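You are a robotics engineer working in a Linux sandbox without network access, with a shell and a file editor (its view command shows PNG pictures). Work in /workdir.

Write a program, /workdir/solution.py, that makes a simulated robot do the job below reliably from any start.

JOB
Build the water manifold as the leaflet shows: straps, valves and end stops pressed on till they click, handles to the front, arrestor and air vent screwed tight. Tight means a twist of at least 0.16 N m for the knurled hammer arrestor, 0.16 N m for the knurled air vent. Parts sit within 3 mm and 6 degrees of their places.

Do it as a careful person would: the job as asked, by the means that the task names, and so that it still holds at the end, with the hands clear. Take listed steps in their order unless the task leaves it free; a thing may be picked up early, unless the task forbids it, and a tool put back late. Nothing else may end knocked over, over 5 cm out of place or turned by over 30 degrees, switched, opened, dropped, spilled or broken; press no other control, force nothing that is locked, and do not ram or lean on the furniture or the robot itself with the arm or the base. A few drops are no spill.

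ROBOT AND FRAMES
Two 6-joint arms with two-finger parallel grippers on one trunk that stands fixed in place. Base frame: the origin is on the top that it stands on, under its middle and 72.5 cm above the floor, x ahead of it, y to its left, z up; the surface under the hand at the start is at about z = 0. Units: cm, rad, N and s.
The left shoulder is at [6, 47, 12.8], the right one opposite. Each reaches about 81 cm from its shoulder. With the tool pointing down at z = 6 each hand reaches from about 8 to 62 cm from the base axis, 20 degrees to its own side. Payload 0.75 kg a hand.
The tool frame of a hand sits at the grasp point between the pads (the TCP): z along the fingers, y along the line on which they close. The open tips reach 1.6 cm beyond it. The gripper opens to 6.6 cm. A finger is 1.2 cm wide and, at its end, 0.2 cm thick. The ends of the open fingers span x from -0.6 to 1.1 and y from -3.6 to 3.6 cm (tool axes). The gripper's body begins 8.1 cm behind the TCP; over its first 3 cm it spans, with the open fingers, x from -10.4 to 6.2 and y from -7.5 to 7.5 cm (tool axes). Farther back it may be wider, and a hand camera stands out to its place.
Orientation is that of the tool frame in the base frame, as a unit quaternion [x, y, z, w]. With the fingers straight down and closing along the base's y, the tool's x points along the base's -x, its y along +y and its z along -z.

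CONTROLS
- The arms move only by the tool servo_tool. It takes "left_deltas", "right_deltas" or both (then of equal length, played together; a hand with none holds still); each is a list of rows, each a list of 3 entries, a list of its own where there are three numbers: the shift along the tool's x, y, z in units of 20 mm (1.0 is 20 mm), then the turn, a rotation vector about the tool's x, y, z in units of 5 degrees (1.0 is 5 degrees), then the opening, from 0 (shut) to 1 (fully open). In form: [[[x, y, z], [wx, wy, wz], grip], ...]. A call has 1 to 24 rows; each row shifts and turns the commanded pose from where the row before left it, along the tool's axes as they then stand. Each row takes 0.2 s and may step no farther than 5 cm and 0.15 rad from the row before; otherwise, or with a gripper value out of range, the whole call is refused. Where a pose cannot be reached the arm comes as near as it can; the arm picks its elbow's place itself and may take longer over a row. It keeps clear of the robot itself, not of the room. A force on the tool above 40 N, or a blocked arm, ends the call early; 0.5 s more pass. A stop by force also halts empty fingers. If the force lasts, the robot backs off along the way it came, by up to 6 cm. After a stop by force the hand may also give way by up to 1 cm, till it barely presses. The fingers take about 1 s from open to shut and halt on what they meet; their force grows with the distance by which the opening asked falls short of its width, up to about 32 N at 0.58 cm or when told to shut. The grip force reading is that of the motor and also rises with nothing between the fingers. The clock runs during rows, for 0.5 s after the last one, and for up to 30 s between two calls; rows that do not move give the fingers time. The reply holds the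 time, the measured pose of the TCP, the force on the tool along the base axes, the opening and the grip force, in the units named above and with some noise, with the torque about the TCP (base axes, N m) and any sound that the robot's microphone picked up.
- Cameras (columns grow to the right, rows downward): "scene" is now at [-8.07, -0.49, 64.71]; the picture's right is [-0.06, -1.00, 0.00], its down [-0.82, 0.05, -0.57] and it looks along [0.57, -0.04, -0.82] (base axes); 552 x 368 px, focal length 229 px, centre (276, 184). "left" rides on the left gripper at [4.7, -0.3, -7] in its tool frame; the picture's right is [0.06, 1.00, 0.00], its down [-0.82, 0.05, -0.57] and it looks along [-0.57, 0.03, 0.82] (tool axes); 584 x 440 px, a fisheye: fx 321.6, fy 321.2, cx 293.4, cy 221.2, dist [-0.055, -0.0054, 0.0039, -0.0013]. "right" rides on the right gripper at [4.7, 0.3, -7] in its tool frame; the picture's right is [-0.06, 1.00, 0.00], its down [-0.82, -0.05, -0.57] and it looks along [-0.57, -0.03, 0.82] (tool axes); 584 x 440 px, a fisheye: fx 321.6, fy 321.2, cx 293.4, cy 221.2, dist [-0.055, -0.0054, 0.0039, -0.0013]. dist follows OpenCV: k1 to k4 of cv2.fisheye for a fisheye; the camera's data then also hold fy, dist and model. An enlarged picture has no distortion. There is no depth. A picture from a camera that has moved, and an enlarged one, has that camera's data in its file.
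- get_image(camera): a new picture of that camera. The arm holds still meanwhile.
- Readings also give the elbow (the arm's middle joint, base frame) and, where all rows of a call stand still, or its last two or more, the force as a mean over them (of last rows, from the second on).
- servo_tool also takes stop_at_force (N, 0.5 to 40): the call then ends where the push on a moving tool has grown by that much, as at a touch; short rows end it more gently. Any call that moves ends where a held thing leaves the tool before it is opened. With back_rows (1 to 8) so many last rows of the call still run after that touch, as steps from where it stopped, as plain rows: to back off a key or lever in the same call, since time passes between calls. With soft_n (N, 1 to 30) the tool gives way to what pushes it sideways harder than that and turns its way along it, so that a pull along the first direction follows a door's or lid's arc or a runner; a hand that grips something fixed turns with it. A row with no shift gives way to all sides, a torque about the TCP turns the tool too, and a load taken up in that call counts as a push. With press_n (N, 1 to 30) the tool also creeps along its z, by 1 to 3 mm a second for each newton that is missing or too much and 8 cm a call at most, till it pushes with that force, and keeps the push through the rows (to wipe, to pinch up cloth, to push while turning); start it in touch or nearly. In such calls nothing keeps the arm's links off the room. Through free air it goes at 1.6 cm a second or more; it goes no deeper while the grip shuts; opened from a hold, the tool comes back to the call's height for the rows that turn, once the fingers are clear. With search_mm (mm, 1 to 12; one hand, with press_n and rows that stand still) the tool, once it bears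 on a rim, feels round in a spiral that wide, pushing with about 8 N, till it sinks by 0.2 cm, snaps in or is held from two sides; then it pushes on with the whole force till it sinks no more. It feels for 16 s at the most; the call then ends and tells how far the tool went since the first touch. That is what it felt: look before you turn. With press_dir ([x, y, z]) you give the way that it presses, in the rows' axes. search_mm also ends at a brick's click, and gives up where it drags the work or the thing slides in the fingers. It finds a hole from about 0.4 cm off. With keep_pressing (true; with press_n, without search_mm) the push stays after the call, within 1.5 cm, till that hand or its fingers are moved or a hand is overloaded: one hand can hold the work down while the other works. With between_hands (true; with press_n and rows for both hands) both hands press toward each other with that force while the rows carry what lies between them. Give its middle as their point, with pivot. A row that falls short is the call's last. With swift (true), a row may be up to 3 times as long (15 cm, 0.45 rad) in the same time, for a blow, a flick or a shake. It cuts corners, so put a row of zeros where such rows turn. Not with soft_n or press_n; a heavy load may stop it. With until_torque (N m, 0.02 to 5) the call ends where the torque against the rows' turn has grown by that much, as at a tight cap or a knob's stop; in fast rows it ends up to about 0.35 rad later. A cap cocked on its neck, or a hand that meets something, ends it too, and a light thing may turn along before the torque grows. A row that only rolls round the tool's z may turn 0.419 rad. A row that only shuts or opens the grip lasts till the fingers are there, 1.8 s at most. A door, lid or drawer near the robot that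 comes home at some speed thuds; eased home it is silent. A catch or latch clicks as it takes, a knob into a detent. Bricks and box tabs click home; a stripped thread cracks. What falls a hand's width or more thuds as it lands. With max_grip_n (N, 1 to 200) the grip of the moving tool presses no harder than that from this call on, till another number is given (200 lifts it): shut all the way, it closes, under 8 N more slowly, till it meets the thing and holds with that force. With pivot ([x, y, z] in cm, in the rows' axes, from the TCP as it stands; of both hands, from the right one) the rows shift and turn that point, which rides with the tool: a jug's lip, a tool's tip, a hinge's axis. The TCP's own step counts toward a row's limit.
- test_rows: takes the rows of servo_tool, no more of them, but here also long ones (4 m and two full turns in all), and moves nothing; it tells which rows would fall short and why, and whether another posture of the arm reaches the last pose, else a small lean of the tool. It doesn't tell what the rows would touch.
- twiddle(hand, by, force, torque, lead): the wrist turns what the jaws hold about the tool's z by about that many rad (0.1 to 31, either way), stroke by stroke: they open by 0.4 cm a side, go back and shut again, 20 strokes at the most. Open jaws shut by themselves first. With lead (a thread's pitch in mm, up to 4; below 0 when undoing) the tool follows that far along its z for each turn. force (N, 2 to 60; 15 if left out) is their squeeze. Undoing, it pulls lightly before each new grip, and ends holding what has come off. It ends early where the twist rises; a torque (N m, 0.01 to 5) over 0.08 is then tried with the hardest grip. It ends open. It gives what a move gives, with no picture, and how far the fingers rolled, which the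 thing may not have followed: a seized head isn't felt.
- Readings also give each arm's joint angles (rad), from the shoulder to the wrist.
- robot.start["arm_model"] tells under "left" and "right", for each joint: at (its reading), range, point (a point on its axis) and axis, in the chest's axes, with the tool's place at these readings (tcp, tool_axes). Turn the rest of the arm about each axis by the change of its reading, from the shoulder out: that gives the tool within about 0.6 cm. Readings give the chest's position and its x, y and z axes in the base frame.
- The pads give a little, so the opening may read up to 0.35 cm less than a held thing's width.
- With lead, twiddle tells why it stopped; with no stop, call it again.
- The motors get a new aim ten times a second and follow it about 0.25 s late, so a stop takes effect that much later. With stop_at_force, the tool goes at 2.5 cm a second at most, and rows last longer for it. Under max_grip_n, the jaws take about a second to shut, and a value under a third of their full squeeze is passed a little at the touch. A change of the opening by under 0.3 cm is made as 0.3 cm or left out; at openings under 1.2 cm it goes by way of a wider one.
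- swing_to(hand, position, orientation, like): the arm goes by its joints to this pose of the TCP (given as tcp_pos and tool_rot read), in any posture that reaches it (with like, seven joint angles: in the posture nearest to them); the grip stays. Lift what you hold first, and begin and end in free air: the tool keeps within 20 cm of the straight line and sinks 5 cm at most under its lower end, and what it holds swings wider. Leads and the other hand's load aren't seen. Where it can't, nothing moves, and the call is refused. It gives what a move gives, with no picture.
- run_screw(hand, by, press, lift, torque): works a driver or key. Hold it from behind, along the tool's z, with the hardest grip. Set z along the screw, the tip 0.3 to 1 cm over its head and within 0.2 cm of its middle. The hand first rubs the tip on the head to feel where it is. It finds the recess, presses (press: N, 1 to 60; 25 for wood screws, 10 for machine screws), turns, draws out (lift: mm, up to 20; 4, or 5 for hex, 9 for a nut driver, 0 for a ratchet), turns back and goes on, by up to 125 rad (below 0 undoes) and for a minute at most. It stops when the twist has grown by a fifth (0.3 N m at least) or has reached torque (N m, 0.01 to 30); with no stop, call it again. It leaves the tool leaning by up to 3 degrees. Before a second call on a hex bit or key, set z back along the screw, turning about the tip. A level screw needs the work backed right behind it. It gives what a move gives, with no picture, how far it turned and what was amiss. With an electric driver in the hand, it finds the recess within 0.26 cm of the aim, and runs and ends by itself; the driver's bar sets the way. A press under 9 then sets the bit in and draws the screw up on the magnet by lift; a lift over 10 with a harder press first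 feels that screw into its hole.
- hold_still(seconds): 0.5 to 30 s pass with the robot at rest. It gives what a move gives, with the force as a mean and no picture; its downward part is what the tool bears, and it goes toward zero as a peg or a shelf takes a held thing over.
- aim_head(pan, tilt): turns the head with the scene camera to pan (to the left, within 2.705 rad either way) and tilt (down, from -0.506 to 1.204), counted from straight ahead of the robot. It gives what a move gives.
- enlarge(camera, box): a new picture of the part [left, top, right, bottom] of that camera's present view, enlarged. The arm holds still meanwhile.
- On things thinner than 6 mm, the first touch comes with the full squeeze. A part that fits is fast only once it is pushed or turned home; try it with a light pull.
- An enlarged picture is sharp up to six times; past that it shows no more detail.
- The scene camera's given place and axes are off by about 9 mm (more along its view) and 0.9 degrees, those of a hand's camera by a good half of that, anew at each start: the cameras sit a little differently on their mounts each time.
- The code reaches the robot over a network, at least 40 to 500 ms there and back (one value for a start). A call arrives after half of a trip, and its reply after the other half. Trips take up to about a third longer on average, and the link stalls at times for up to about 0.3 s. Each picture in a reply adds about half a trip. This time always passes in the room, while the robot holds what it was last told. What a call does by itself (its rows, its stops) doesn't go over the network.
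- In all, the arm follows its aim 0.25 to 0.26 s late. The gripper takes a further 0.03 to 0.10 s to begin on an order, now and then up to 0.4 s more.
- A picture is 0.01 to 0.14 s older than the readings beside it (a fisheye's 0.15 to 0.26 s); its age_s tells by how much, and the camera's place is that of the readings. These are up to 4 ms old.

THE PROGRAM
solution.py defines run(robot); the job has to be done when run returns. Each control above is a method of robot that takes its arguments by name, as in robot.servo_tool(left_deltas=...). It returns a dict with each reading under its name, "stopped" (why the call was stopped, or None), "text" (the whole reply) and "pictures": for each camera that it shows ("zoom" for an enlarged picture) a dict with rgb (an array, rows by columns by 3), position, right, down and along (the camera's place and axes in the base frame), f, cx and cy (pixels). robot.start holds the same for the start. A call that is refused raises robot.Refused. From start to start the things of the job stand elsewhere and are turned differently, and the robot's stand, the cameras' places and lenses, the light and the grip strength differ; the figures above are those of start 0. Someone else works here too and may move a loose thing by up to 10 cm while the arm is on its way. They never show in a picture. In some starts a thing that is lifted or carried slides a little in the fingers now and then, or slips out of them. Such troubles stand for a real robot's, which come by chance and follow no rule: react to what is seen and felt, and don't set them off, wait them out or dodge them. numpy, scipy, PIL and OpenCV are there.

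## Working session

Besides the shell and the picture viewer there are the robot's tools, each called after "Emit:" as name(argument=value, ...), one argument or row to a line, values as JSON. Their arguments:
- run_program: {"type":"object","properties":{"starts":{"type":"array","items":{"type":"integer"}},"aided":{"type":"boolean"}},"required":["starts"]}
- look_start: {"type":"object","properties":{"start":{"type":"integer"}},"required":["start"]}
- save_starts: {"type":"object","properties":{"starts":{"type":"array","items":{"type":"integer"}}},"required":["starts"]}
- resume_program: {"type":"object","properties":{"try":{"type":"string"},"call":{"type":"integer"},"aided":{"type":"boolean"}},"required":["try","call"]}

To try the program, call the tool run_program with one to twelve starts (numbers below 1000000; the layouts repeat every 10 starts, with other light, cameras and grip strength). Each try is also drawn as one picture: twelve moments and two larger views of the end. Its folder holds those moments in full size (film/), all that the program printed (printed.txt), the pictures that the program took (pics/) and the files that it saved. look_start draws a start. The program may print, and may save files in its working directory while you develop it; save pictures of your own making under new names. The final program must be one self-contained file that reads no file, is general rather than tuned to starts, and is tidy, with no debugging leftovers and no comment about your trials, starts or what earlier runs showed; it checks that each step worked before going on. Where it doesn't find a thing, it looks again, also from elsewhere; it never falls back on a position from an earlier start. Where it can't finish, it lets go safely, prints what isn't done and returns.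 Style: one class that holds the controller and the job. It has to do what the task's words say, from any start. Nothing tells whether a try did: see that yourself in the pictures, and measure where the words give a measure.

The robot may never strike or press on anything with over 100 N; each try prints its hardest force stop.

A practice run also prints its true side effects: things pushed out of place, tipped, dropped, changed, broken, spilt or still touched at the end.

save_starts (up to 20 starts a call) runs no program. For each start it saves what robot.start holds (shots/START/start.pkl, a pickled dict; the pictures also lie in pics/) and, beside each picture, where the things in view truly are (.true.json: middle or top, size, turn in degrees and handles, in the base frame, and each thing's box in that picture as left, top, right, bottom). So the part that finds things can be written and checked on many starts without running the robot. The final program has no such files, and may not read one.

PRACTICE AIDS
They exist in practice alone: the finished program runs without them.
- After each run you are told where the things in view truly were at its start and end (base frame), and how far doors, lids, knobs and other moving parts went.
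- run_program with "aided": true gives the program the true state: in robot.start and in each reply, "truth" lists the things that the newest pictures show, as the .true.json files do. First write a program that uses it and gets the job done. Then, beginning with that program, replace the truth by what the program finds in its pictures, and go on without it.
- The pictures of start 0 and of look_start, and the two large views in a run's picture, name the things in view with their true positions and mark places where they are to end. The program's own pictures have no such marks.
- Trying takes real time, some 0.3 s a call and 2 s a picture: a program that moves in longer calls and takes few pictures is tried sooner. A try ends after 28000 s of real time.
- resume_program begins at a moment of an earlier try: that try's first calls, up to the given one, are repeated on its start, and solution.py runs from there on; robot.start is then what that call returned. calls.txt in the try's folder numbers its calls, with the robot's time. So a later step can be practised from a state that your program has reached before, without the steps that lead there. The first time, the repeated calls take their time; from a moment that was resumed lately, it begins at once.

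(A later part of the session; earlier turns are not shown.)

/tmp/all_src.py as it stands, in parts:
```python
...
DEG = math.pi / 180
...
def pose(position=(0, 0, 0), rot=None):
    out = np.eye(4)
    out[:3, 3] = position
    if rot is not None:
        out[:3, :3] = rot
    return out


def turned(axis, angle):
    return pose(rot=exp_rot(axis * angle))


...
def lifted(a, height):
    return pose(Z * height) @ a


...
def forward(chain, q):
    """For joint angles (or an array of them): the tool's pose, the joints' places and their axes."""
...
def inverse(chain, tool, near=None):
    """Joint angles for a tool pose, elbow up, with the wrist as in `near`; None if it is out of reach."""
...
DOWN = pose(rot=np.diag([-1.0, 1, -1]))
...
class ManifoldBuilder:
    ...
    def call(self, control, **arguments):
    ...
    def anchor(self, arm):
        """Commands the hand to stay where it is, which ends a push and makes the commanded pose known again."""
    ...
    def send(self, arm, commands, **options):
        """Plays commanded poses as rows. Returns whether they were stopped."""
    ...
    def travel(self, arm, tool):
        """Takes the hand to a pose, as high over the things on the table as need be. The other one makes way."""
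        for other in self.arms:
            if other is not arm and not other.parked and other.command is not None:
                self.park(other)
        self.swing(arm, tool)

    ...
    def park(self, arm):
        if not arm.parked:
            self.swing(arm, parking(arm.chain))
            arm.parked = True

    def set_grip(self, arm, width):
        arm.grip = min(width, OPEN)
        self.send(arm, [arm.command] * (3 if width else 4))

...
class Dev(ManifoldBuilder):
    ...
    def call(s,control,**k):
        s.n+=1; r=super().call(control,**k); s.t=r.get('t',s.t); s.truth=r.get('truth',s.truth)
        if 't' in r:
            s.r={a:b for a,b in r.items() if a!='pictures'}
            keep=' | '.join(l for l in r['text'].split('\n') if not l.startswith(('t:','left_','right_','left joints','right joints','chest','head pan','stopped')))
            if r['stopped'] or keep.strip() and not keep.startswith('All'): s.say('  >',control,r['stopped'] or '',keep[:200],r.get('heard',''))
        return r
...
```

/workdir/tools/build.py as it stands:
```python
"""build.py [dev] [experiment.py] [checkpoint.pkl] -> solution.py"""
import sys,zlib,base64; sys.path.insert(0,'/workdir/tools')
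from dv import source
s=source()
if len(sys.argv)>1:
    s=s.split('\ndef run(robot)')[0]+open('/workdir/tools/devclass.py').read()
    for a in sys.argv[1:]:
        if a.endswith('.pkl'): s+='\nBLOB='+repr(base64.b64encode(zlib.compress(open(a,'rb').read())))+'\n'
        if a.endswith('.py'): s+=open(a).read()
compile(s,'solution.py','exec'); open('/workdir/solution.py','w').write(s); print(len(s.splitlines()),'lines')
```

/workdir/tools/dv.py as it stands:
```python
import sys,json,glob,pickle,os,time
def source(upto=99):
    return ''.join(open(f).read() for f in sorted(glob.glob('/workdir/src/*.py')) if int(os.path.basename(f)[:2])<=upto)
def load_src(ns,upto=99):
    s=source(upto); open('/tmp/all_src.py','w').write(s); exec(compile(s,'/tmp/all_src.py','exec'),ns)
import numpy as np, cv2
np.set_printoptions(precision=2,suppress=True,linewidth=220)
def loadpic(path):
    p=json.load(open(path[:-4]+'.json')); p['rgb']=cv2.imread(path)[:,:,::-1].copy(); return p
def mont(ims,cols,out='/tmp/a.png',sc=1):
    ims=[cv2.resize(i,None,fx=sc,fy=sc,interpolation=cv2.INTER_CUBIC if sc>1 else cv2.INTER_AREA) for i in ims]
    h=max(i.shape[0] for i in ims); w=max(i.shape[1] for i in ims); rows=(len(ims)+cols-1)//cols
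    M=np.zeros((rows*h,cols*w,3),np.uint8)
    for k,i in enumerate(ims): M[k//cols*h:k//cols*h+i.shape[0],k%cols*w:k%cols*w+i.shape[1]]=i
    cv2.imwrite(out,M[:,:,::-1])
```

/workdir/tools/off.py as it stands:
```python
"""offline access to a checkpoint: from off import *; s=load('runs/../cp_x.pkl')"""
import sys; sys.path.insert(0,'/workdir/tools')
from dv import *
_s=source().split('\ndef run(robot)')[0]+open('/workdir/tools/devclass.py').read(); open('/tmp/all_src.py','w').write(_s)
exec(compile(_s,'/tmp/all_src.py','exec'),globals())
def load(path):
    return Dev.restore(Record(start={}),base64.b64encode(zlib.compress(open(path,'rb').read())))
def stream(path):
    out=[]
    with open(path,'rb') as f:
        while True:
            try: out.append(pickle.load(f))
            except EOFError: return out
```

```bash
cd /workdir && grep -l "test_rows\|swing_to" exp/*.py; cat exp/e12.py exp/e13.py | cut -c1-220 | head -70; for r in 023 024 025 026; do echo $r; head -c 1500 runs/${r}_start0/log.txt; done
```

```text
exp/e12.py
exp/e13.py
def run(robot):
    s=Dev(robot); rng=np.random.default_rng(0); out=[]
    for arm in s.arms: s.anchor(arm); s.park(arm)
    for arm in s.arms:
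        side=1 if arm.side=='left' else -1
        s.travel(arm,pose((32,side*20,20))@DOWN)
        k=0
        while k<(260 if side>0 else 60):
            rot=turned(Z,-side*rng.uniform(-0.5,2.0))@turned(Y,-rng.uniform(-20,55)*DEG)@turned(Z,rng.uniform(-2.5,2.5))@DOWN
            a=pose((rng.uniform(26,36),side*rng.uniform(0,30),rng.uniform(3,14)))@rot
            b=pose((rng.uniform(-2,14),side*rng.uniform(0,42),a[2,3]))@rot
            if ease(arm.nominal,inverse(arm.nominal,a))<0.15: continue
            k+=1; rows=[]; cur=arm.command
            for t in (a,b):
                st=offset(inv(cur)@t,pose()); rows.append([(st[:3]/2).tolist(),(st[3:]/(5*DEG)).tolist(),0.6]); cur=t
            try: r=robot.test_rows(**{arm.side+'_deltas':rows}); txt=r['text']
            except robot.Refused as e: txt='REFUSED '+str(e)
            out.append((arm.side,a,b,txt))
            if k<4: print({x:y for x,y in r.items() if x!='pictures'})
    pickle.dump((out,[a.nominal for a in s.arms]),open('map.pkl','wb'))
def run(robot):
    s=Dev(robot); rng=np.random.default_rng(1); out=[]
    for arm in s.arms: s.anchor(arm); s.park(arm)
    arm=s.arms[0]; ch=arm.nominal
    s.travel(arm,pose((28,30,20))@turned(Y,20*DEG)@DOWN)
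    k=0
    while k<420:
        az=rng.uniform(-1.65,-0.3); z=rng.uniform(1.5,7)
        rot=turned(Z,az+rng.uniform(-math.pi,math.pi))@turned(Y,rng.uniform(0,60)*DEG)@turned(Z,rng.choice([0,math.pi]))@DOWN
        d=np.array([math.cos(az),math.sin(az),0]); o=ch.shoulder*(1,1,0)+Z*z
        ps=[pose(o+d*r)@rot for r in 24-0.6*np.arange(23)]
        qs=[inverse(ch,p) for p in ps]
        ok=[q is not None and abs(q[0])<1.31 and min((q-ch.limits[:,0]).min(),(ch.limits[:,1]-q).min())>0.02 and q[4]>0.2 for q in qs]
        if not all(ok[:16]) or abs(qs[0][5])>2.6: continue
        q0=inverse(ch,arm.command); mid=forward(ch,(q0+qs[0])/2)[0]
        k+=1; rows=[]; cur=arm.command; g=float(rng.choice([0.45,0.7]))
        for t in [mid]+ps:
            st=offset(inv(cur)@t,pose()); rows.append([(st[:3]/2).tolist(),(st[3:]/(5*DEG)).tolist(),g]); cur=t
        try: txt=robot.test_rows(left_deltas=rows)['text']
        except robot.Refused as e: txt='REFUSED '+str(e)
        out.append((ps,ok,g,txt))
    pickle.dump((out,ch),open('map.pkl','wb'))
023
024
[10 10s]   found board [31.12 -1.07 3.35] up 1.0 yaw -91
[10 10s]   found blue bar [50.37 -8.20 2.36] up 1.0 yaw -91
[10 10s]   found red bar [43.74 0.50 2.36] up 1.0 yaw -87
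[10 10s]   found rack [47.60 28.94 1.48] up 1.0 yaw 90
[10 10s]   found blue pipe [42.61 31.51 4.90] up 1.0 yaw 90
[10 10s]   found blue pipe [47.61 31.48 4.90] up 1.0 yaw 90
[10 10s]   found blue pipe [52.61 31.45 4.90] up 1.0 yaw 90
[10 10s]   found red pipe [52.58 26.45 4.90] up 1.0 yaw 90
[10 10s]   found blue pipe [42.58 26.51 4.90] up 1.0 yaw 90
[10 10s]   found red pipe [47.58 26.48 4.90] up 1.0 yaw 90
[10 10s]   found leaflet [62.43 0.23 13.05] up 1.0 yaw -103
[10 10s]   found strap [36.78 38.50 0.69] up 1.0 yaw 9
[10 10s]   found strap [33.50 -39.31 0.69] up 1.0 yaw 165
[10 10s]   found arrestor [40.88 -26.20 5.34] up 1.0 yaw 0
[10 10s]   found red valve [22.08 -32.09 3.00] up 1.0 yaw -83
[10 10s]   found blue valve [32.74 24.26 3.00] up 1.0 yaw -98
[10 10s]   found blue valve [25.35 27.10 3.00] up 1.0 yaw -74
[10 10s]   found blue valve [16.37 26.04 3.00] up 1.0 yaw -72
[10 10s]   found blue valve [19.68 20.59 3.00] up 1.0 yaw -81
[10 10s]   found red valve [16.24 -17.62 3.00] up 1.0 yaw -83
[10 10s]   found end stop [22.33 -24.86 1.47] up 1.0 yaw 0
[10 10s]   found end stop [31.10 -26.56 1.47] up 1.0 yaw 0
[10 10s]   found vent [39.91 -32.89 3.58] up 1.0 yaw 0
[10 10s] SURVEY 18s missing [] poor 
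[19 46s] FILL 1 blue bar
[19 46s] PICK blue bar [50.63 -7.96 2.36] right cost 0.69 tilt 10 h 2.4
[025
026head: cannot open 'runs/023_start0/log.txt' for reading: No such file or directory
head: cannot open 'runs/025_start0/log.txt' for reading: No such file or directory
head: cannot open 'runs/026_start0/log.txt' for reading: No such file or directory
```

```bash
cd /workdir/tools && ls ../runs/025_start0 ../runs/026_start0; cat > t2.py <<'E'
from off import *
import re,collections
out,chains=pickle.load(open('/workdir/runs/025_start0/map.pkl','rb'))
print(collections.Counter(re.sub(r'[-\d.]+','#',t)[:230] for _,_,_,t in out).most_common(8))
rows=[]
for side,a,b,txt in out:
    ch=chains[side=='right']; q=inverse(ch,b)
    if q is None or abs(q[0])<1.2: continue
    rows.append((round(abs(q[0]),2),side,np.round(q[1:3],2),np.round(b[:3,3]),re.sub(r'\s+',' ',txt)[:160]))
for r in sorted(rows,key=lambda r:r[0]): print(*r)
E
OMP_NUM_THREADS=1 python3 t2.py | cut -c1-260 | head -90
```

```text
../runs/025_start0:
calls.txt
film
film.png
map.pkl
pics
printed.txt
solution.py

../runs/026_start0:
calls.txt
film
film.png
map.pkl
pics
printed.txt
solution.py
[("left hand would fall short: row # (row #: the arm would meet the robot's body; short by # cm and # rad; no clear posture reaches the last pose from here)", 125), ("left hand would fall short: row # (row #: the arm would meet the robot's body; short by # cm 
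1.21 right [-1.38  2.93] [  8. -41.   5.] right hand would fall short: row 2 (row 2: the arm would meet the robot's body; short by 8.4 cm and 0.0 rad; no clear posture reaches the last pose from here)
1.22 left [-0.7   2.49] [ 8. 38. 14.] every row is in reach
1.23 left [0.11 2.19] [13.  4.  8.] every row is in reach
1.25 right [-0.44  2.71] [ 13. -22.   6.] every row is in reach
1.26 left [-0.81  2.83] [12. 37.  5.] left hand would fall short: row 2 (row 2: the arm would meet the robot's body; short by 5.9 cm and 0.0 rad; no clear posture reaches the last pose from here)
1.27 left [-0.31  2.58] [10. 33.  5.] every row is in reach
1.28 left [-0.87  2.73] [ 4. 37.  9.] left hand would fall short: row 2 (row 2: the arm would meet the robot's body; short by 6.0 cm and 0.0 rad; no clear posture reaches the last pose from here)
1.29 left [-0.18  2.49] [13. 22.  4.] every row is in reach
1.3 left [-1.17  2.84] [ 9. 38.  8.] left hand would fall short: row 2 (row 2: the arm would meet the robot's body; short by 6.2 cm and 0.0 rad; no clear posture reaches the last pose from here)
1.31 right [-0.22  2.3 ] [ 10. -28.  10.] every row is in reach
1.32 left [-0.54  2.78] [ 9. 27.  4.] every row is in reach
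1.32 right [-0.2  2.1] [ 12. -21.  14.] every row is in reach
1.33 left [-0.1   2.15] [12. 20. 10.] every row is in reach
1.33 left [0.43 1.68] [13. 10.  3.] every row is in reach
1.33 left [-0.29  2.39] [11. 19.  9.] every row is in reach
1.33 right [0.15 2.01] [12. -2.  8.] every row is in reach
1.34 left [-0.34  2.59] [ 9. 19.  6.] every row is in reach
1.35 left [-0.73  2.63] [ 9. 27. 11.] left hand would fall short: row 2 (row 2: the arm would meet the robot's body; short by 0.8 cm and 0.0 rad; no clear posture reaches the last pose from here; it
1.35 left [0.03 2.13] [12. 11.  6.] every row is in reach
1.36 left [0.39 1.48] [13.  3. 10.] left hand would fall short: row 2 (row 2: the arm would meet the robot's body; short by 1.3 cm and 0.0 rad; no clear posture reaches the last pose from here; it
1.36 left [-0.04  2.  ] [ 7. 16. 12.] left hand would fall short: row 2 (row 2: the arm would meet the robot's body; short by 0.8 cm and 0.0 rad; no clear posture reaches the last pose from here; it
1.36 right [-0.06  2.21] [ 10. -21.   7.] right hand would fall short: row 2 (row 2: the arm would meet the robot's body; short by 0.5 cm and 0.0 rad; no clear posture reaches the last pose from here; i
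1.36 right [-0.37  2.38] [ 11. -23.  10.] right hand would fall short: row 2 (row 2: the arm would meet the robot's body; short by 0.8 cm and 0.0 rad; no clear posture reaches the last pose from here; i
1.37 left [0.37 1.38] [13.  6. 14.] left hand would fall short: row 2 (row 2: the arm would meet the robot's body; short by 1.2 cm and 0.0 rad; no clear posture reaches the last pose from here; it
1.37 left [-0.52  2.74] [12. 33.  4.] left hand would fall short: row 2 (row 2: the arm would meet the robot's body; short by 4.0 cm and 0.0 rad; no clear posture reaches the last pose from here; it
1.37 left [0.09 2.05] [14. 10.  6.] left hand would fall short: row 2 (row 2: the arm would meet the robot's body; short by 1.0 cm and 0.0 rad; no clear posture reaches the last pose from here; it
1.38 left [-0.16  2.23] [14. 18.  9.] left hand would fall short: row 2 (row 2: the arm would meet the robot's body; short by 1.0 cm and 0.0 rad; no clear posture reaches the last pose from here; it
1.38 right [-0.14  2.08] [  9. -20.  13.] right hand would fall short: row 2 (row 2: the arm would meet the robot's body; short by 1.2 cm and 0.0 rad; no clear posture reaches the last pose from here; i
1.39 left [0.31 1.57] [14.  4. 11.] left hand would fall short: row 2 (row 2: the arm would meet the robot's body; short by 2.8 cm and 0.0 rad; no clear posture reaches the last pose from here; it
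1.4 left [0.02 2.09] [12.  6. 10.] left hand would fall short: row 2 (row 2: the arm would meet the robot's body; short by 2.2 cm and 0.0 rad; no clear posture reaches the last pose from here; it
1.4 left [-0.23  2.38] [ 7. 24.  7.] left hand would fall short: row 2 (row 2: the arm would meet the robot's body; short by 1.6 cm and 0.0 rad; no clear posture reaches the last pose from here; it
1.4 left [-0.09  2.22] [13. 19.  8.] left hand would fall short: row 2 (row 2: the arm would meet the robot's body; short by 2.7 cm and 0.0 rad; no clear posture reaches the last pose from here; it
1.4 left [0.07 2.18] [11. 17.  4.] left hand would fall short: row 1, 2 (row 1: joint 6 at its end (1 is at the shoulder); short by 4.6 cm and 0.524 rad; no clear posture reaches the last pose fr
1.4 left [-0.55  2.67] [ 9. 32.  6.] left hand would fall short: row 2 (row 2: the arm would meet the robot's body; short by 1.5 cm and 0.0 rad; no clear posture reaches the last pose from here; it
1.4 left [0.08 1.92] [10.  3. 12.] left hand would fall short: row 2 (row 2: the arm would meet the robot's body; short by 2.7 cm and 0.0 rad; no clear posture reaches the last pose from here; it
1.4 left [-0.52  2.39] [ 6. 30. 13.] left hand would fall short: row 2 (row 2: the arm would meet the robot's body; short by 1.8 cm and 0.0 rad; no clear posture reaches the last pose from here; it
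1.41 left [-0.16  2.22] [ 9. 19.  9.] left hand would fall short: row 2 (row 2: the arm would meet the robot's body; short by 2.0 cm and 0.0 rad; no clear posture reaches the last pose from here; it
1.41 right [-0.26  2.45] [ 10. -14.   9.] right hand would fall short: row 2 (row 2: the arm would meet the robot's body; short by 2.0 cm and 0.0 rad; no clear posture reaches the last pose from here; i
1.42 left [-0.22  2.41] [ 9. 24.  6.] left hand would fall short: row 2 (row 2: the arm would meet the robot's body; short by 1.8 cm and 0.0 rad; no clear posture reaches the last pose from here; it
1.42 left [-0.02  2.1 ] [10. 23. 10.] left hand would fall short: row 2 (row 2: the arm would meet the robot's body; short by 4.1 cm and 0.0 rad; no clear posture reaches the last pose from here; it
1.42 left [0.37 1.72] [14.  5.  4.] left hand would fall short: row 2 (row 2: the arm would meet the robot's body; short by 3.4 cm and 0.0 rad; no clear posture reaches the last pose from here; it
1.42 left [0.34 1.64] [12.  6.  7.] left hand would fall short: row 2 (row 2: the arm would meet the robot's body; short by 4.1 cm and 0.0 rad; no clear posture reaches the last pose from here; it
1.43 left [0.65 1.28] [11.  3.  4.] left hand would fall short: row 2 (row 2: the arm would meet the robot's body; short by 5.9 cm and 0.0 rad; no clear posture reaches the last pose from here; it
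1.43 left [0.05 1.87] [11.  5. 13.] left hand would fall short: row 2 (row 2: the arm would meet the robot's body; short by 4.0 cm and 0.0 rad; no clear posture reaches the last pose from here; it
1.43 right [-0.14  2.22] [ 10. -20.   9.] right hand would fall short: row 2 (row 2: the arm would meet the robot's body; short by 2.9 cm and 0.0 rad; no clear posture reaches the last pose from here; i
1.44 left [-0.04  2.16] [ 8. 16.  8.] left hand would fall short: row 2 (row 2: the arm would meet the robot's body; short by 4.1 cm and 0.0 rad; no clear posture reaches the last pose from here; it
1.44 left [0.19 1.77] [11.  8. 10.] left hand would fall short: row 2 (row 2: joint 6 at its end (1 is at the shoulder); short by 4.7 cm and 0.0 rad; no clear posture reaches the last pose from he
1.44 left [0.36 1.76] [10. 10.  4.] left hand would fall short: row 1, 2 (row 1: joint 6 at its end (1 is at the shoulder); short by 3.4 cm and 0.489 rad; no clear posture reaches the last pose fr
1.44 right [-0.29  2.24] [  3. -22.  13.] right hand would fall short: row 2 (row 2: the arm would meet the robot's body; short by 3.1 cm and 0.0 rad; no clear posture reaches the last pose from here; i
1.45 left [0.31 1.76] [13.  7.  5.] left hand would fall short: row 2 (row 2: the arm would meet the robot's body; short by 5.2 cm and 0.0 rad; no clear posture reaches the last pose from here; it
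1.45 left [0.26 1.63] [13.  2. 11.] left hand would fall short: row 2 (row 2: the arm would meet the robot's body; short by 5.1 cm and 0.0 rad; no clear posture reaches the last pose from here; it
1.45 left [0.13 1.88] [12. 15. 10.] left hand would fall short: row 2 (row 2: the arm would meet the robot's body; short by 6.6 cm and 0.0 rad; no clear posture reaches the last pose from here; it
1.45 right [0.57 1.41] [13. -2.  3.] right hand would fall short: row 1, 2 (row 1: joint 6 at its end (1 is at the shoulder); short by 6.7 cm and 0.925 rad; no clear posture reaches the last pose f
1.46 left [-0.13  2.11] [ 8. 12. 12.] left hand would fall short: row 1, 2 (row 1: joint 6 at its end (1 is at the shoulder); short by 1.8 cm and 0.454 rad; no clear posture reaches the last pose fr
1.46 left [0.08 1.95] [8. 8. 9.] left hand would fall short: row 1, 2 (row 1: joint 6 at its end (1 is at the shoulder); short by 2.7 cm and 0.454 rad; no clear posture reaches the last pose fr
1.46 left [0.29 1.84] [10.  5.  4.] left hand would fall short: row 2 (row 2: the arm would meet the robot's body; short by 4.8 cm and 0.0 rad; no clear posture reaches the last pose from here; it
1.46 right [0.01 2.05] [ 11. -17.   9.] right hand would fall short: row 1, 2 (row 1: joint 6 at its end (1 is at the shoulder); short by 5.1 cm and 0.698 rad; no clear posture reaches the last pose f
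1.46 right [0.43 1.5 ] [10. -2.  7.] right hand would fall short: row 2 (row 2: the arm would meet the robot's body; short by 6.2 cm and 0.0 rad; no clear posture reaches the last pose from here; i
1.47 left [-0.62  2.45] [ 8. 31. 13.] left hand would fall short: row 1, 2 (row 1: joint 6 at its end (1 is at the shoulder); short by 2.5 cm and 0.663 rad; no clear posture reaches the last pose fr
1.47 left [0.33 1.69] [11.  9.  7.] left hand would fall short: row 2 (row 2: the arm would meet the robot's body; short by 6.0 cm and 0.0 rad; no clear posture reaches the last pose from here; it
1.47 left [0.03 2.44] [10.  7.  5.] left hand would fall short: row 2 (row 2: the arm would meet the robot's body; short by 3.4 cm and 0.0 rad; no clear posture reaches the last pose from here; it
1.47 left [-0.06  2.38] [ 9. 17.  3.] left hand would fall short: row 2 (row 2: the arm would meet the robot's body; short by 3.4 cm and 0.0 rad; no clear posture reaches the last pose from here; it
1.47 left [0.31 1.69] [14.  6.  7.] left hand would fall short: row 2 (row 2: the arm would meet the robot's body; short by 6.4 cm and 0.0 rad; no clear posture reaches the last pose from here; it
1.47 right [-0.7   2.71] [  8. -33.   7.] right hand would fall short: row 2 (row 2: the arm would meet the robot's body; short by 2.7 cm and 0.0 rad; no clear posture reaches the last pose from here)
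1.48 left [-0.84  2.64] [13. 32. 12.] left hand would fall short: row 2 (row 2: the arm would meet the robot's body; short by 5.5 cm and 0.0 rad; no clear posture reaches the last pose from here; it
1.48 left [-0.07  2.4 ] [14. 18.  4.] left hand would fall short: row 2 (row 2: the arm would meet the robot's body; short by 5.1 cm and 0.0 rad; no clear posture reaches the last pose from here; it
1.49 left [-0.01  2.11] [ 4.  4. 12.] left hand would fall short: row 2 (row 2: the arm would meet the robot's body; short by 5.2 cm and 0.0 rad; no clear posture reaches the last pose from here; it
1.49 left [0.44 1.63] [7. 1. 4.] left hand would fall short: row 2 (row 2: joint 6 at its end (1 is at the shoulder); short by 13.7 cm and 0.017 rad; no clear posture reaches the last pose from
1.49 left [-0.07  2.16] [ 7. 23.  9.] left hand would fall short: row 2 (row 2: the arm would meet the robot's body; short by 5.5 cm and 0.0 rad; no clear posture reaches the last pose from here; it
1.5 left [0.44 1.62] [3. 1. 5.] left hand would fall short: row 2 (row 2: the arm would meet the robot's body; short by 7.9 cm and 0.0 rad; no clear posture reaches the last pose from here)
1.5 right [0.16 1.85] [  8. -12.   9.] right hand would fall short: row 2 (row 2: the arm would meet the robot's body; short by 6.1 cm and 0.0 rad; no clear posture reaches the last pose from here; i
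1.51 left [-0.17  2.31] [ 5. 25.  8.] left hand would fall short: row 2 (row 2: the arm would meet the robot's body; short by 5.6 cm and 0.0 rad; no clear posture reaches the last pose from here; it
1.51 right [0.04 1.9 ] [ 10. -13.  12.] right hand would fall short: row 2 (row 2: the arm would meet the robot's body; short by 6.0 cm and 0.0 rad; no clear posture reaches the last pose from here; i
1.52 left [-0.15  2.19] [ 9. 16. 10.] left hand would fall short: row 2 (row 2: the arm would meet the robot's body; short by 5.0 cm and 0.0 rad; no clear posture reaches the last pose from here; it
1.52 left [0.03 1.98] [11. 12. 10.] left hand would fall short: row 2 (row 2: the arm would meet the robot's body; short by 5.9 cm and 0.0 rad; no clear posture reaches the last pose from here; it
1.52 left [-0.98  2.88] [ 4. 39. 12.] left hand would fall short: row 2 (row 2: the arm would meet the robot's body; short by 9.2 cm and 0.0 rad; no clear posture reaches the last pose from here)
1.52 left [0.32 1.59] [ 4.  8. 10.] left hand would fall short: row 2 (row 2: the arm would meet the robot's body; short by 8.3 cm and 0.0 rad; no clear posture reaches the last pose from here; it
1.52 left [-0.15  2.32] [ 8. 22.  7.] left hand would fall short: row 2 (row 2: the arm would meet the robot's body; short by 7.0 cm and 0.0 rad; no clear posture reaches the last pose from here; it
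1.53 left [0.1  2.22] [7. 8. 3.] left hand would fall short: row 2 (row 2: the arm would meet the robot's body; short by 6.8 cm and 0.0 rad; no clear posture reaches the last pose from here; it
1.53 left [-0.43  2.41] [ 8. 30. 11.] left hand would fall short: row 2 (row 2: the arm would meet the robot's body; short by 7.8 cm and 0.0 rad; no clear posture reaches the last pose from here; it
1.53 left [0.2  1.71] [ 7.  9. 11.] left hand would fall short: row 2 (row 2: the arm would meet the robot's body; short by 7.5 cm and 0.0 rad; no clear posture reaches the last pose from here; it
1.53 left [0.03 2.04] [13. 14.  9.] left hand would fall short: row 2 (row 2: the arm would meet the robot's body; short by 6.7 cm and 0.0 rad; no clear posture reaches the last pose from here; it
1.53 left [0.39 1.53] [8. 1. 8.] left hand would fall short: row 2 (row 2: the arm would meet the robot's body; short by 8.7 cm and 0.0 rad; no clear posture reaches the last pose from here; it
1.53 left [-0.29  2.39] [ 2. 28.  9.] left hand would fall short: row 2 (row 2: the arm would meet the robot's body; short by 4.6 cm and 0.0 rad; no clear posture reaches the last pose from here; it
1.53 left [-0.27  2.68] [ 4. 16.  6.] left hand would fall short: row 2 (row 2: the arm would meet the robot's body; short by 4.4 cm and 0.0 rad; no clear posture reaches the last pose from here; it
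1.53 right [0.24 1.88] [  4. -12.   6.] right hand would fall short: row 2 (row 2: the arm would meet the robot's body; short by 7.5 cm and 0.0 rad; no clear posture reaches the last pose from here; i
1.54 left [-0.72  2.88] [10. 36.  3.] left hand would fall short: row 2 (row 2: the arm would meet the robot's body; short by 6.6 cm and 0.0 rad; no clear posture reaches the last pose from here)
1.54 left [-0.05  2.35] [3. 8. 8.] left hand would fall short: row 2 (row 2: the arm would meet the robot's body; short by 5.5 cm and 0.0 rad; no clear posture reaches the last pose from here; it
1.54 right [0.34 1.64] [ 6. -7.  7.] right hand would fall short: row 2 (row 2: the arm would meet the robot's body; short by 9.0 cm and 0.0 rad; no clear posture reaches the last pose from here; iTraceback (most recent call last):
  File "/workdir/tools/t2.py", line 10, in <module>
    for r in sorted(rows,key=lambda r:r[0]): print(*r)
                                             ~~~~~^^^^
BrokenPipeError: [Errno 32] Broken pipe
```

```bash
cd /workdir && cat src/35_search*; cat tools/ed.py; grep -n "^def \|^class " src/10_geom.py
```

```text
# ---------------------------------------------------------------- searching a picture for parts

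STRAY = 0.3  # how well a pixel is explained by something unknown
SURE = 0.66  # the least that counts as a find


def mosaic(whole, tiles, f=720):
    """One sharp picture out of a camera's whole picture and enlarged parts of it."""
    scale = f / whole['f']
    size = tuple(int(n * scale) for n in whole['rgb'].shape[1::-1])
    centre = np.array([whole['cx'], whole['cy']]) * scale

    def spread_out(picture, layer):
        zoom = f / picture['f']
        shift = centre - 0.5 - zoom * (np.array([picture['cx'], picture['cy']]) - 0.5)
        return cv2.warpAffine(layer.astype(np.float32), np.c_[np.eye(2) * zoom, shift], size, flags=cv2.INTER_CUBIC)

    rough = spread_out(whole, whole['rgb'])
    sharp = rough.copy()
    for tile in tiles:
        rgb = spread_out(tile, tile['rgb'])
        inside = cv2.erode(spread_out(tile, np.ones(tile['rgb'].shape[:2])), np.ones((5, 5))) > 0.5
        sharp[inside] = rgb[inside] * rough[inside].mean() / rgb[inside].mean()
    return dict(whole, rgb=np.clip(sharp, 0, 255), f=f, cx=centre[0], cy=centre[1])


def table_top(view):
    """The least and greatest x at which a view shows the table's colour."""
    rgb = cv2.blur(view.rgb, (6, 6))[::6, ::6]
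    alike = np.abs(rgb / (rgb[..., 1:2] + 0.1) - TABLE_COLOUR / TABLE_COLOUR[1]).max(2) < 0.065
    rows, cols = np.nonzero(cv2.morphologyEx((alike & (rgb[..., 1] > 55)).astype(np.uint8), cv2.MORPH_OPEN, np.ones((5, 5))))
    return np.percentile(on_level(view, np.c_[cols, rows] * 6, 0)[:, 0], (0.1, 99.9))


def make_canvas(view, items, grain=0.22):
    """A coarse copy of a view that records how well the things placed so far explain each pixel."""
    origin = view.pose[:3, 3]
    scale = min(1.0, 1.2 * origin[2] / grain / view.f)
    rgb = cv2.resize(view.rgb, None, fx=scale, fy=scale, interpolation=cv2.INTER_AREA)
    canvas = Record(pose=view.pose, f=view.f * scale, centre=(view.centre + 0.5) * scale - 0.5, grain=grain,
                    view=view, items=[])
    tone = tones(rgb)
    canvas.like = np.stack([likeness(tone, material) for material in range(PAPER + 1)], -1)
    around = cv2.medianBlur(np.minimum(tone[..., 2], 255).astype(np.uint8), 41)
    tint = cv2.GaussianBlur(rgb / (rgb[..., 1:2] + 1) * TABLE_COLOUR[1] / TABLE_COLOUR, (0, 0), 1)
    shade = np.clip((1.025 - tint[..., [0, 2]].mean(2)) / 0.03, 0, 1) * (tone[..., 1] < 0.2) * (tone[..., 2] > 28)
    canvas.like[..., TABLE] = np.maximum(canvas.like[..., TABLE], shade) * np.clip(7 - 4.5 * tone[..., 2] / (around + 1.0), 0, 1)
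    canvas.like[..., PAPER] = np.maximum(canvas.like[..., TABLE], STRAY) + printed(rgb, grain) - 0.5
    canvas.rays = rays_through(canvas, np.stack(np.meshgrid(*map(np.arange, rgb.shape[1::-1])), -1))
    canvas.depth, canvas.material = np.full(rgb.shape[:2], 500.0), np.full(rgb.shape[:2], TABLE)
    canvas.explained = np.maximum(canvas.like[..., TABLE], STRAY)
    for shape, at in items:
        paint(canvas, shape, at)
    return canvas


def printed(rgb, grain):
    """How much each place looks like fine dark print on a light sheet."""
    grey = rgb.mean(2)
    sheet = cv2.morphologyEx(grey, cv2.MORPH_CLOSE, np.ones((5, 5)))
    ink = np.clip((sheet - grey) / (sheet + 20) - 0.05, 0, 0.15)
    return np.clip(cv2.GaussianBlur(ink, (0, 0), 0.9 / grain) * 30, 0, 1)


def stamp(canvas, shape, at, most=None):
    """The pixels that a solid covers (about `most` of them): rows, columns, materials, depths, and their area."""
    corners = project(canvas, apply(at, shape.bounds))
    low = np.maximum(corners.min(0), 0).astype(int)
    high = np.minimum(corners.max(0) + 2, canvas.depth.shape[::-1]).astype(int)
    step = 1 if most is None else 1 + int(math.sqrt(np.maximum(high - low, 0).prod() / most))
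    cols, rows = (a.ravel() for a in np.meshgrid(*(np.arange(a, b, step) for a, b in zip(low, high))))
    world = compose([(shape, at)])
    met, far, _ = cast(world, canvas.pose[:3, 3], canvas.rays[rows, cols])
    hit = met >= 0
    return rows[hit], cols[hit], world.material[met[hit]], far[hit], step * step


def paint(canvas, shape, at):
    canvas.items.append((shape, at))
    rows, cols, material, far, _ = stamp(canvas, shape, at)
    front = far < canvas.depth[rows, cols]
    rows, cols, material = rows[front], cols[front], material[front]
    canvas.depth[rows, cols], canvas.material[rows, cols] = far[front], material
    canvas.explained[rows, cols] = np.where(np.isin(material, (OPAQUE, PAPER)), 1,
                                            np.maximum(canvas.like[rows, cols, material], STRAY))


def gains(canvas, rows, cols, material, far):
    """How much better pixels would be explained by these materials, and whether they would show."""
    shows = (rows >= 0) & (rows < canvas.depth.shape[0]) & (cols >= 0) & (cols < canvas.depth.shape[1])
    rows, cols = rows * shows, cols * shows
    shows &= far < canvas.depth[rows, cols]
    return (canvas.like[rows, cols, material] - canvas.explained[rows, cols]) * shows, shows


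def gain_of(canvas, shape, at):
    """How many square cm more are explained by putting a solid there."""
    rows, cols, material, far, area = stamp(canvas, shape, at, 4000)
    return (gains(canvas, rows, cols, material, far)[0] * (far / canvas.f) ** 2).sum() * area


def appraise(canvas, shape, at):
    """Slides and turns a solid on its level till its outline fits. Returns that pose and how sure it is, 0 to 1."""
    rows, cols, material, far, _ = stamp(canvas, shape, at, 4000)
    shows = gains(canvas, rows, cols, material, far)[1]
    telling = shows & ~np.isin(material, (STEEL, WHITE))
    if not telling.any() or shows.mean() < 0.25:
        return at, 0.0
    colours = canvas.like[rows, cols, material][telling].mean()
    edges = visible_edges(canvas.view, compose([(shape, at)] + canvas.items), [0], 4)
    if len(edges.point) < 10 or colours < 0.3:
        return at, 0.0
    gradient, pixels_per_cm = edge_gradient(canvas.view, edges), canvas.view.f / far.mean()
    rates = np.c_[gradient[:, :2], np.cross(edges.point - at[:3, 3], gradient)[:, 2]]
    place, merit = edge_candidates(canvas.view, edges, round(0.6 * pixels_per_cm))
    change, finest = np.zeros(3), max(1.5, 0.008 * np.ptp(shape.bounds, axis=0).max() * pixels_per_cm)
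    for blur in np.geomspace(0.3 * pixels_per_cm, finest, 6):
        pull, weight = soft_match(place, merit, rates @ change, blur)
        change = posterior(np.diag([0.2, 0.2, 0.02]), rates, weight * edges.weight / blur ** 2, pull + rates @ change)[0]
    fit = np.average(soft_match(place, merit, rates @ change, finest)[1], weights=edges.weight)
    sure = min(colours / 0.75, 1) * min(fit / 0.75, 1) * (0.93 + 0.07 * at[2, 2])
    return nudged(at, np.r_[change[:2], 0, 0, 0, change[2]]), sure


def overlaps(shape, at, items):
    """Whether a good part of a solid would lie inside others."""
    core = apply(at, 0.7 * shape.skin + 0.3 * shape.bounds.mean(0))
    return any(within(apply(inv(there), core), other.bounds[0], other.bounds[7]).mean() > 0.12 for other, there in items)


def climb(canvas, shape, at, step):
    """Slides and turns a solid on its level for as long as that gains anything."""
    size = np.linalg.norm(np.ptp(apply(at, shape.bounds)[:, :2], axis=0)) / 2
    best = gain_of(canvas, shape, at)
    while step > 0.09:
        before = best
        for twist in np.diag([1, 1, 0, 0, 0, 1 / size])[[0, 1, 5]] * step:
            for tried in (nudged(at, twist), nudged(at, -twist)):
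                gain = gain_of(canvas, shape, tried)
                if gain > best:
                    at, best = tried, gain
                    break
        if best == before:
            step /= 2
    return at


def seeds(canvas, kind, count, allowed):
    """Pixels in the middle of unexplained patches of a kind's colours."""
    size = np.ptp(kind.solid.bounds, axis=0)
    blur = (np.clip(np.median(size) / 3, 0.6, 4) if size.max() > 12 else 0.6) / canvas.grain
    spare = np.maximum(canvas.like[..., kind.colours].max(2) - canvas.explained, 0)
    spare, found = cv2.GaussianBlur(spare, (0, 0), blur) * allowed, []
    while len(found) < count and spare.max() > 0.12:
        found.append(np.array(np.unravel_index(spare.argmax(), spare.shape)[::-1]))
        cv2.circle(spare, found[-1].tolist(), int(max(size.max() / 4, 2.2) / canvas.grain), 0, -1)
    return found


def proposals(canvas, kind, seed, level):
    """The likeliest poses in which a kind of part could rest on a level near a pixel."""
    size = np.ptp(kind.solid.bounds, axis=0).max()
    steps = np.unique(np.round(np.linspace(-1, 1, 17) * max(size * 0.5, 2) / canvas.grain).astype(int))
    shifts = np.stack(np.meshgrid(steps, steps), -1).reshape(-1, 2)
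    best = []
    for rest, span in kind.rests:
        scored = []
        for yaw in np.arange(0, span + 1e-3, np.clip(3 / size, 0.12, 0.5)):
            at = turned(Z, yaw) @ rest
            middle = apply(at, kind.solid.bounds.mean(0))
            at = pose(on_level(canvas, seed, level + middle[2]) - middle) @ at
            rows, cols, material, far, area = stamp(canvas, kind.solid, at, 700)
            gain = gains(canvas, rows + shifts[:, 1:], cols + shifts[:, :1], material, far)[0].sum(1) * area
            ends = on_level(canvas, [seed, seed + shifts[gain.argmax()]], level + middle[2])
            scored.append((gain.max(), pose(ends[1] - ends[0]) @ at, span))
        best.append(max(scored, key=lambda item: item[0]))
    out = []
    for gain, at, span in best:
        if gain > 0.75 * max(item[0] for item in best):
            out.append(climb(canvas, kind.solid, at, np.clip(size / 25, 0.2, 0.8)))
            if span > 1.5 * math.pi:
                others = spun(kind.solid, out[-1], 16 if size < 8 and at[2, 2] > 0.5 else 2)[1:]
                out.append(climb(canvas, kind.solid, max(others, key=lambda other: gain_of(canvas, kind.solid, other)), 0.2))
    return out


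def search(canvas, names, possible, levels, standing):
    """Finds parts of the named kinds, one for each mention, and paints them in. Returns names and poses.
    possible(points, level) tells how likely something rests at such places; standing are the solids known to be there."""
    missing, found, before = list(names), [], -1
    allowed = possible(on_level(canvas, np.stack(np.meshgrid(*map(np.arange, canvas.depth.shape[1::-1])), -1), 2), 0)
    while len(found) > before:
        before, tried = len(found), []
        for name, level in itertools.product(sorted(set(missing)), levels):
            kind = KINDS[name]
            rivals = sum(KINDS[other].colours[0] == kind.colours[0] for other in missing)
            tried += [(name, *appraise(canvas, kind.solid, at)) for seed in seeds(canvas, kind, rivals + 3, allowed)
                      if level == 0 or possible(on_level(canvas, seed, level + 1), level)
                      for at in proposals(canvas, kind, seed, level) if possible(at[:3, 3], level)]
        least = None
        while True:
            taken = standing + [(KINDS[name].solid, at) for name, at in found]
            rated = [(gain_of(canvas, KINDS[name].solid, at) * sure ** 2, sure, name, at) for name, at, sure in tried
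                     if name in missing and sure > SURE and not overlaps(KINDS[name].solid, at, taken)]
            rated = [item for item in rated if item[0] > 0.6]
            least = least or max((item[1] for item in rated), default=1) - 0.14
            rated = [item for item in rated if item[1] > least]
            if not rated:
                break
            name, at = max(rated, key=lambda item: item[0])[2:]
            found.append((name, at))
            paint(canvas, KINDS[name].solid, at)
            missing.remove(name)
    return found
def sub(path,old,new,count=1):
    s=open(path).read(); assert s.count(old)>=1,(path,old); open(path,'w').write(s.replace(old,new,count))
def between(path,a,b,new):
    s=open(path).read(); i=s.index(a); j=s.index(b,i) if b else len(s); open(path,'w').write(s[:i]+new+s[j:])
19:class Record(SimpleNamespace):
30:def unit(v):
34:def exp_rot(w):
38:def log_rot(rot):
42:def pose(position=(0, 0, 0), rot=None):
50:def turned(axis, angle):
54:def inv(a):
58:def apply(a, points):
62:def nudged(a, twist):
67:def offset(a, b):
72:def adjoint(a):
78:def lifted(a, height):
82:def aligning(a, b):
88:def heading(v):
92:def wrap(angle):
104:def block(material, xs, ys, zs, top=None):
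110:def lathe(material, profile, at=(0, 0, 0), axis=Z):
116:def solid(*groups):
124:def make_solid(blocks, cones, materials):
131:def skin(shape, spacing=0.7):
148:def spun(shape, at, turns):
154:def compose(items):
173:def cast(world, origin, rays):
213:def spread(counts):
220:def outline(world, origin, spacing, chosen):
253:def camera_pose(picture):
258:def project(view, points):
263:def rays_through(view, pixels):
268:def on_level(view, pixels, height):
273:def in_frame(view, pixels, margin=0):
278:def sample(image, pixels):
```

```bash
cd /workdir && awk '/\[522 903s\] FILL/,0' runs/030_start121/log.txt | cut -c1-250 | head -40; awk '/\[259 467s\] FILL/,/\[282/' runs/030_start121/log.txt | cut -c1-200
```

```text
[522 903s] FILL 10 blue valve
[523 909s]   > servo_tool  stops so far: 5, the hardest at 44 N 
[524 909s]   look board 512/0.75  | poor 
[525 912s]   > servo_tool  stops so far: 5, the hardest at 44 N 
[526 912s]   look board 418/0.72  | poor 
[527 915s]   > servo_tool  stops so far: 5, the hardest at 44 N 
[528 916s]   > servo_tool  stops so far: 5, the hardest at 44 N 
[529 917s]   > servo_tool  stops so far: 5, the hardest at 44 N 
[530 918s]   > servo_tool  stops so far: 5, the hardest at 44 N 
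[530 918s]   settled 4 [-0.07 0.09 -0.03 0.24 0.23 0.10]
[531 920s]   > servo_tool  stops so far: 5, the hardest at 44 N 
[532 920s]   > servo_tool  stops so far: 5, the hardest at 44 N 
[533 922s]   > servo_tool  stops so far: 5, the hardest at 44 N 
[534 923s]   > servo_tool  stops so far: 5, the hardest at 44 N 
[535 924s]   > servo_tool  stops so far: 5, the hardest at 44 N 
[536 925s]   > servo_tool  stops so far: 5, the hardest at 44 N 
[537 926s]   > servo_tool  stops so far: 5, the hardest at 44 N 
[537 926s]   settled 6 [-0.08 0.01 -0.00 0.07 0.11 0.02]
[538 928s]   > servo_tool  stops so far: 5, the hardest at 44 N 
[538 928s]   press 26  went [0.37 -0.23 -0.39 -1.48 -1.18 -0.05] over  F [-10.4, 15.8, 21.0] w 2.58
[539 929s]   > servo_tool  stops so far: 5, the hardest at 44 N 
[539 929s]   press 26  went [0.31 -0.16 -0.38 -0.79 -0.65 -0.10] over  F [-9.3, 17.0, 23.0] w 2.56
[540 931s]   > servo_tool  stops so far: 5, the hardest at 44 N 
[540 931s]   press 30  went [0.90 -0.59 -1.14 -1.69 -1.14 0.15] over  F [-1.6, 8.3, 22.2] w 2.11
[541 933s]   > servo_tool  stops so far: 5, the hardest at 44 N 
[541 933s]   press 30  went [0.38 -0.26 -1.04 -0.97 -0.64 0.02] over  F [2.5, 6.4, 25.3] w 1.97
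[542 935s]   > servo_tool  stops so far: 5, the hardest at 44 N 
[542 935s]   press 30  went [0.03 -0.03 -0.10 -0.28 -0.06 0.22] over  F [-1.5, 10.7, 34.0] w 1.93
[543 936s]   > swing_to  stops so far: 5, the hardest at 44 N 
[544 937s]   > servo_tool  stops so far: 5, the hardest at 44 N 
[545 939s]   > servo_tool  stops so far: 5, the hardest at 44 N 
[546 939s]   look board 418/0.74  | poor 
[546 939s] SETBACK the blue valve is not home
[547 941s]   > swing_to  stops so far: 5, the hardest at 44 N 
[548 946s]   > servo_tool  stops so far: 5, the hardest at 44 N 
[553 946s]   forget blue valve [30.70 6.11 8.67] 46/0.24
[553 946s]   found blue valve [35.03 7.34 3.00] up 1.0 yaw -103
[553 946s] SURVEY 3s missing [] poor board:218/0.35 strap:42/0.39 strap:47/0.34 arrestor:47/0.20 blue_valve:54/0.16 blue_valve:44/0.25 blue_valve:57/0.17 vent:54/0.27
[553 946s] FILL 10 blue valve
[553 946s] PICK blue valve [35.04 7.34 3.00] left cost 0.56 tilt -0 h (0, 0, 4.4) w 2.68 gap 1.8 hid 0  to [31.42 5.96 5.57]
[259 467s] FILL 7 blue valve
[259 467s] PICK blue valve [19.44 19.90 3.00] left cost 1.52 tilt 20 h (0, 0, 5.3) w 2.68 gap 1.8 hid 0  to [31.24 -10.33 5.47]
[262 482s]   look blue_valve 119/0.75  | poor 
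[264 485s]   look blue_valve 173/0.73  | poor 
[266 488s]   settled 2 [-0.02 -0.12 0.13 0.05 -0.06 0.16]
[269 492s]   look  load 186/0.69  | poor 
[269 492s]   in hand [0.06 0.04 0.04 -0.50 0.48 -0.16] w 2.56 grip 33.0
[269 492s] PUT DOWN blue valve
[271 496s]   look  load 185/0.68  | poor 
[273 499s]   look  load 185/0.67  | poor blue_valve:18/0.48
[276 503s]   settled 3 [0.00 0.05 -0.10 -0.11 0.20 0.04]
[278 506s]   press 3  went [0.10 -0.10 -0.17 -0.16 -0.37 -0.27] over -5.32 F [-0.9, 1.4, 7.4] w 2.56
[282 510s]   look blue_valve 119/0.77  | poor 
```

```bash
cd /workdir && cat > exp/e15.py <<'E'
def run(robot):
    s=Dev(robot); rng=np.random.default_rng(0); out=[]
    for arm in s.arms: s.anchor(arm); s.park(arm)
    arm=s.arms[0]; ch=arm.nominal
    def rec(tag):
        r=s.call('hold_still',seconds=0.6)
        out.append((tag,inverse(ch,arm.command,arm.q),arm.q.copy(),np.r_[r['left_wrist_force'],r['left_ft_torque']]))
    for c in (pose((30,30,26))@turned(Y,-20*DEG)@DOWN,pose((32,5,24))@turned(X,-25*DEG)@DOWN):
        s.travel(arm,c); q0=inverse(ch,arm.command,arm.q)
        for k in range(22):
            s.send(arm,[forward(ch,q0+rng.normal(0,0.03,6))[0]]*2); rec('free')
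    # press shut fingers on the bare table, leaning
    s.travel(arm,pose((33,44,6))@turned(Y,-25*DEG)@DOWN); s.set_grip(arm,0)
    s.send(arm,[lifted(arm.command,-3)]*2)
    for k in range(9):
        s.send(arm,[lifted(arm.command,-0.4)]*2); rec('press')
        if out[-1][3][2]>15: break
    q0=inverse(ch,arm.command,arm.q)
    for k in range(10):
        s.send(arm,[forward(ch,q0+rng.normal(0,1,6)*[0.01,0.005,0.005,0.03,0.03,0.03])[0]]*2); rec('press')
    s.send(arm,[lifted(arm.command,10)])
    pickle.dump((out,ch),open('k.pkl','wb'))
E
python3 tools/build.py dev exp/e15.py
```

```text
2120 lines
```

Emit:
run_program(
  starts=[7],
)

```text
start 7: the program ran to its end; ended at 160 s after 131 calls; force stops 1, the hardest at 60 N; side effects: none; picture: runs/031_start7/film.png
truly, at the start (base frame, cm): blue manifold bar middle [36.1, -4.3, 2.4], turned -90.0 degrees; blue pex pipe middle [24.4, 22.2, 4.9], turned -83.0 degrees; blue pex pipe middle [29.4, 22.8, 4.9], turned -83.0 degrees; blue pex pipe middle [34.4, 23.4, 4.9], turned -83.0 degrees; blue pex pipe middle [25.1, 17.2, 4.9], turned -83.0 degrees; red manifold bar middle [29.8, -3.5, 2.4], turned -87.0 degrees; red pex pipe middle [30.0, 17.8, 4.9], turned -83.0 degrees; red pex pipe middle [35.0, 18.5, 4.9], turned -83.0 degrees; blue shut-off valve middle [7.2, 18.7, 3.1], turned -81.0 degrees; blue shut-off valve middle [13.5, 26.0, 3.1], turned -122.0 degrees; blue shut-off valve middle [2.3, 26.4, 3.1], turned -86.0 degrees; blue shut-off valve middle [17.8, 16.8, 3.1], turned -91.0 degrees; knurled hammer arrestor middle [31.8, -30.2, 1.5], turned -101.0 degrees; red shut-off valve middle [0.5, -27.9, 3.1], turned -60.0 degrees; red shut-off valve middle [10.7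, -29.6, 3.1], turned -77.0 degrees; brass end stop middle [20.4, -26.3, 1.5], turned -96.0 degrees
truly, at the end (base frame, cm): blue manifold bar middle [36.1, -4.3, 2.4], turned -90.0 degrees; blue pex pipe middle [24.4, 22.2, 4.9], turned -83.0 degrees; blue pex pipe middle [29.4, 22.8, 4.9], turned -83.0 degrees; blue pex pipe middle [34.4, 23.4, 4.9], turned -83.0 degrees; blue pex pipe middle [25.1, 17.2, 4.9], turned -83.0 degrees; red manifold bar middle [29.8, -3.5, 2.4], turned -87.0 degrees; red pex pipe middle [30.0, 17.8, 4.9], turned -83.0 degrees; red pex pipe middle [35.0, 18.5, 4.9], turned -83.0 degrees; blue shut-off valve middle [7.2, 18.7, 3.1], turned -81.0 degrees; blue shut-off valve middle [13.5, 26.0, 3.1], turned -122.0 degrees; blue shut-off valve middle [2.3, 26.4, 3.1], turned -86.0 degrees; blue shut-off valve middle [17.8, 16.8, 3.1], turned -91.0 degrees; knurled hammer arrestor middle [31.8, -30.2, 1.5], turned -101.0 degrees; red shut-off valve middle [0.5, -27.9, 3.1], turned -60.0 degrees; red shut-off valve middle [10.7, -29.6, 3.1], turned -77.0 degrees; brass end stop middle [20.4, -26.3, 1.5], turned -96.0 degrees
```

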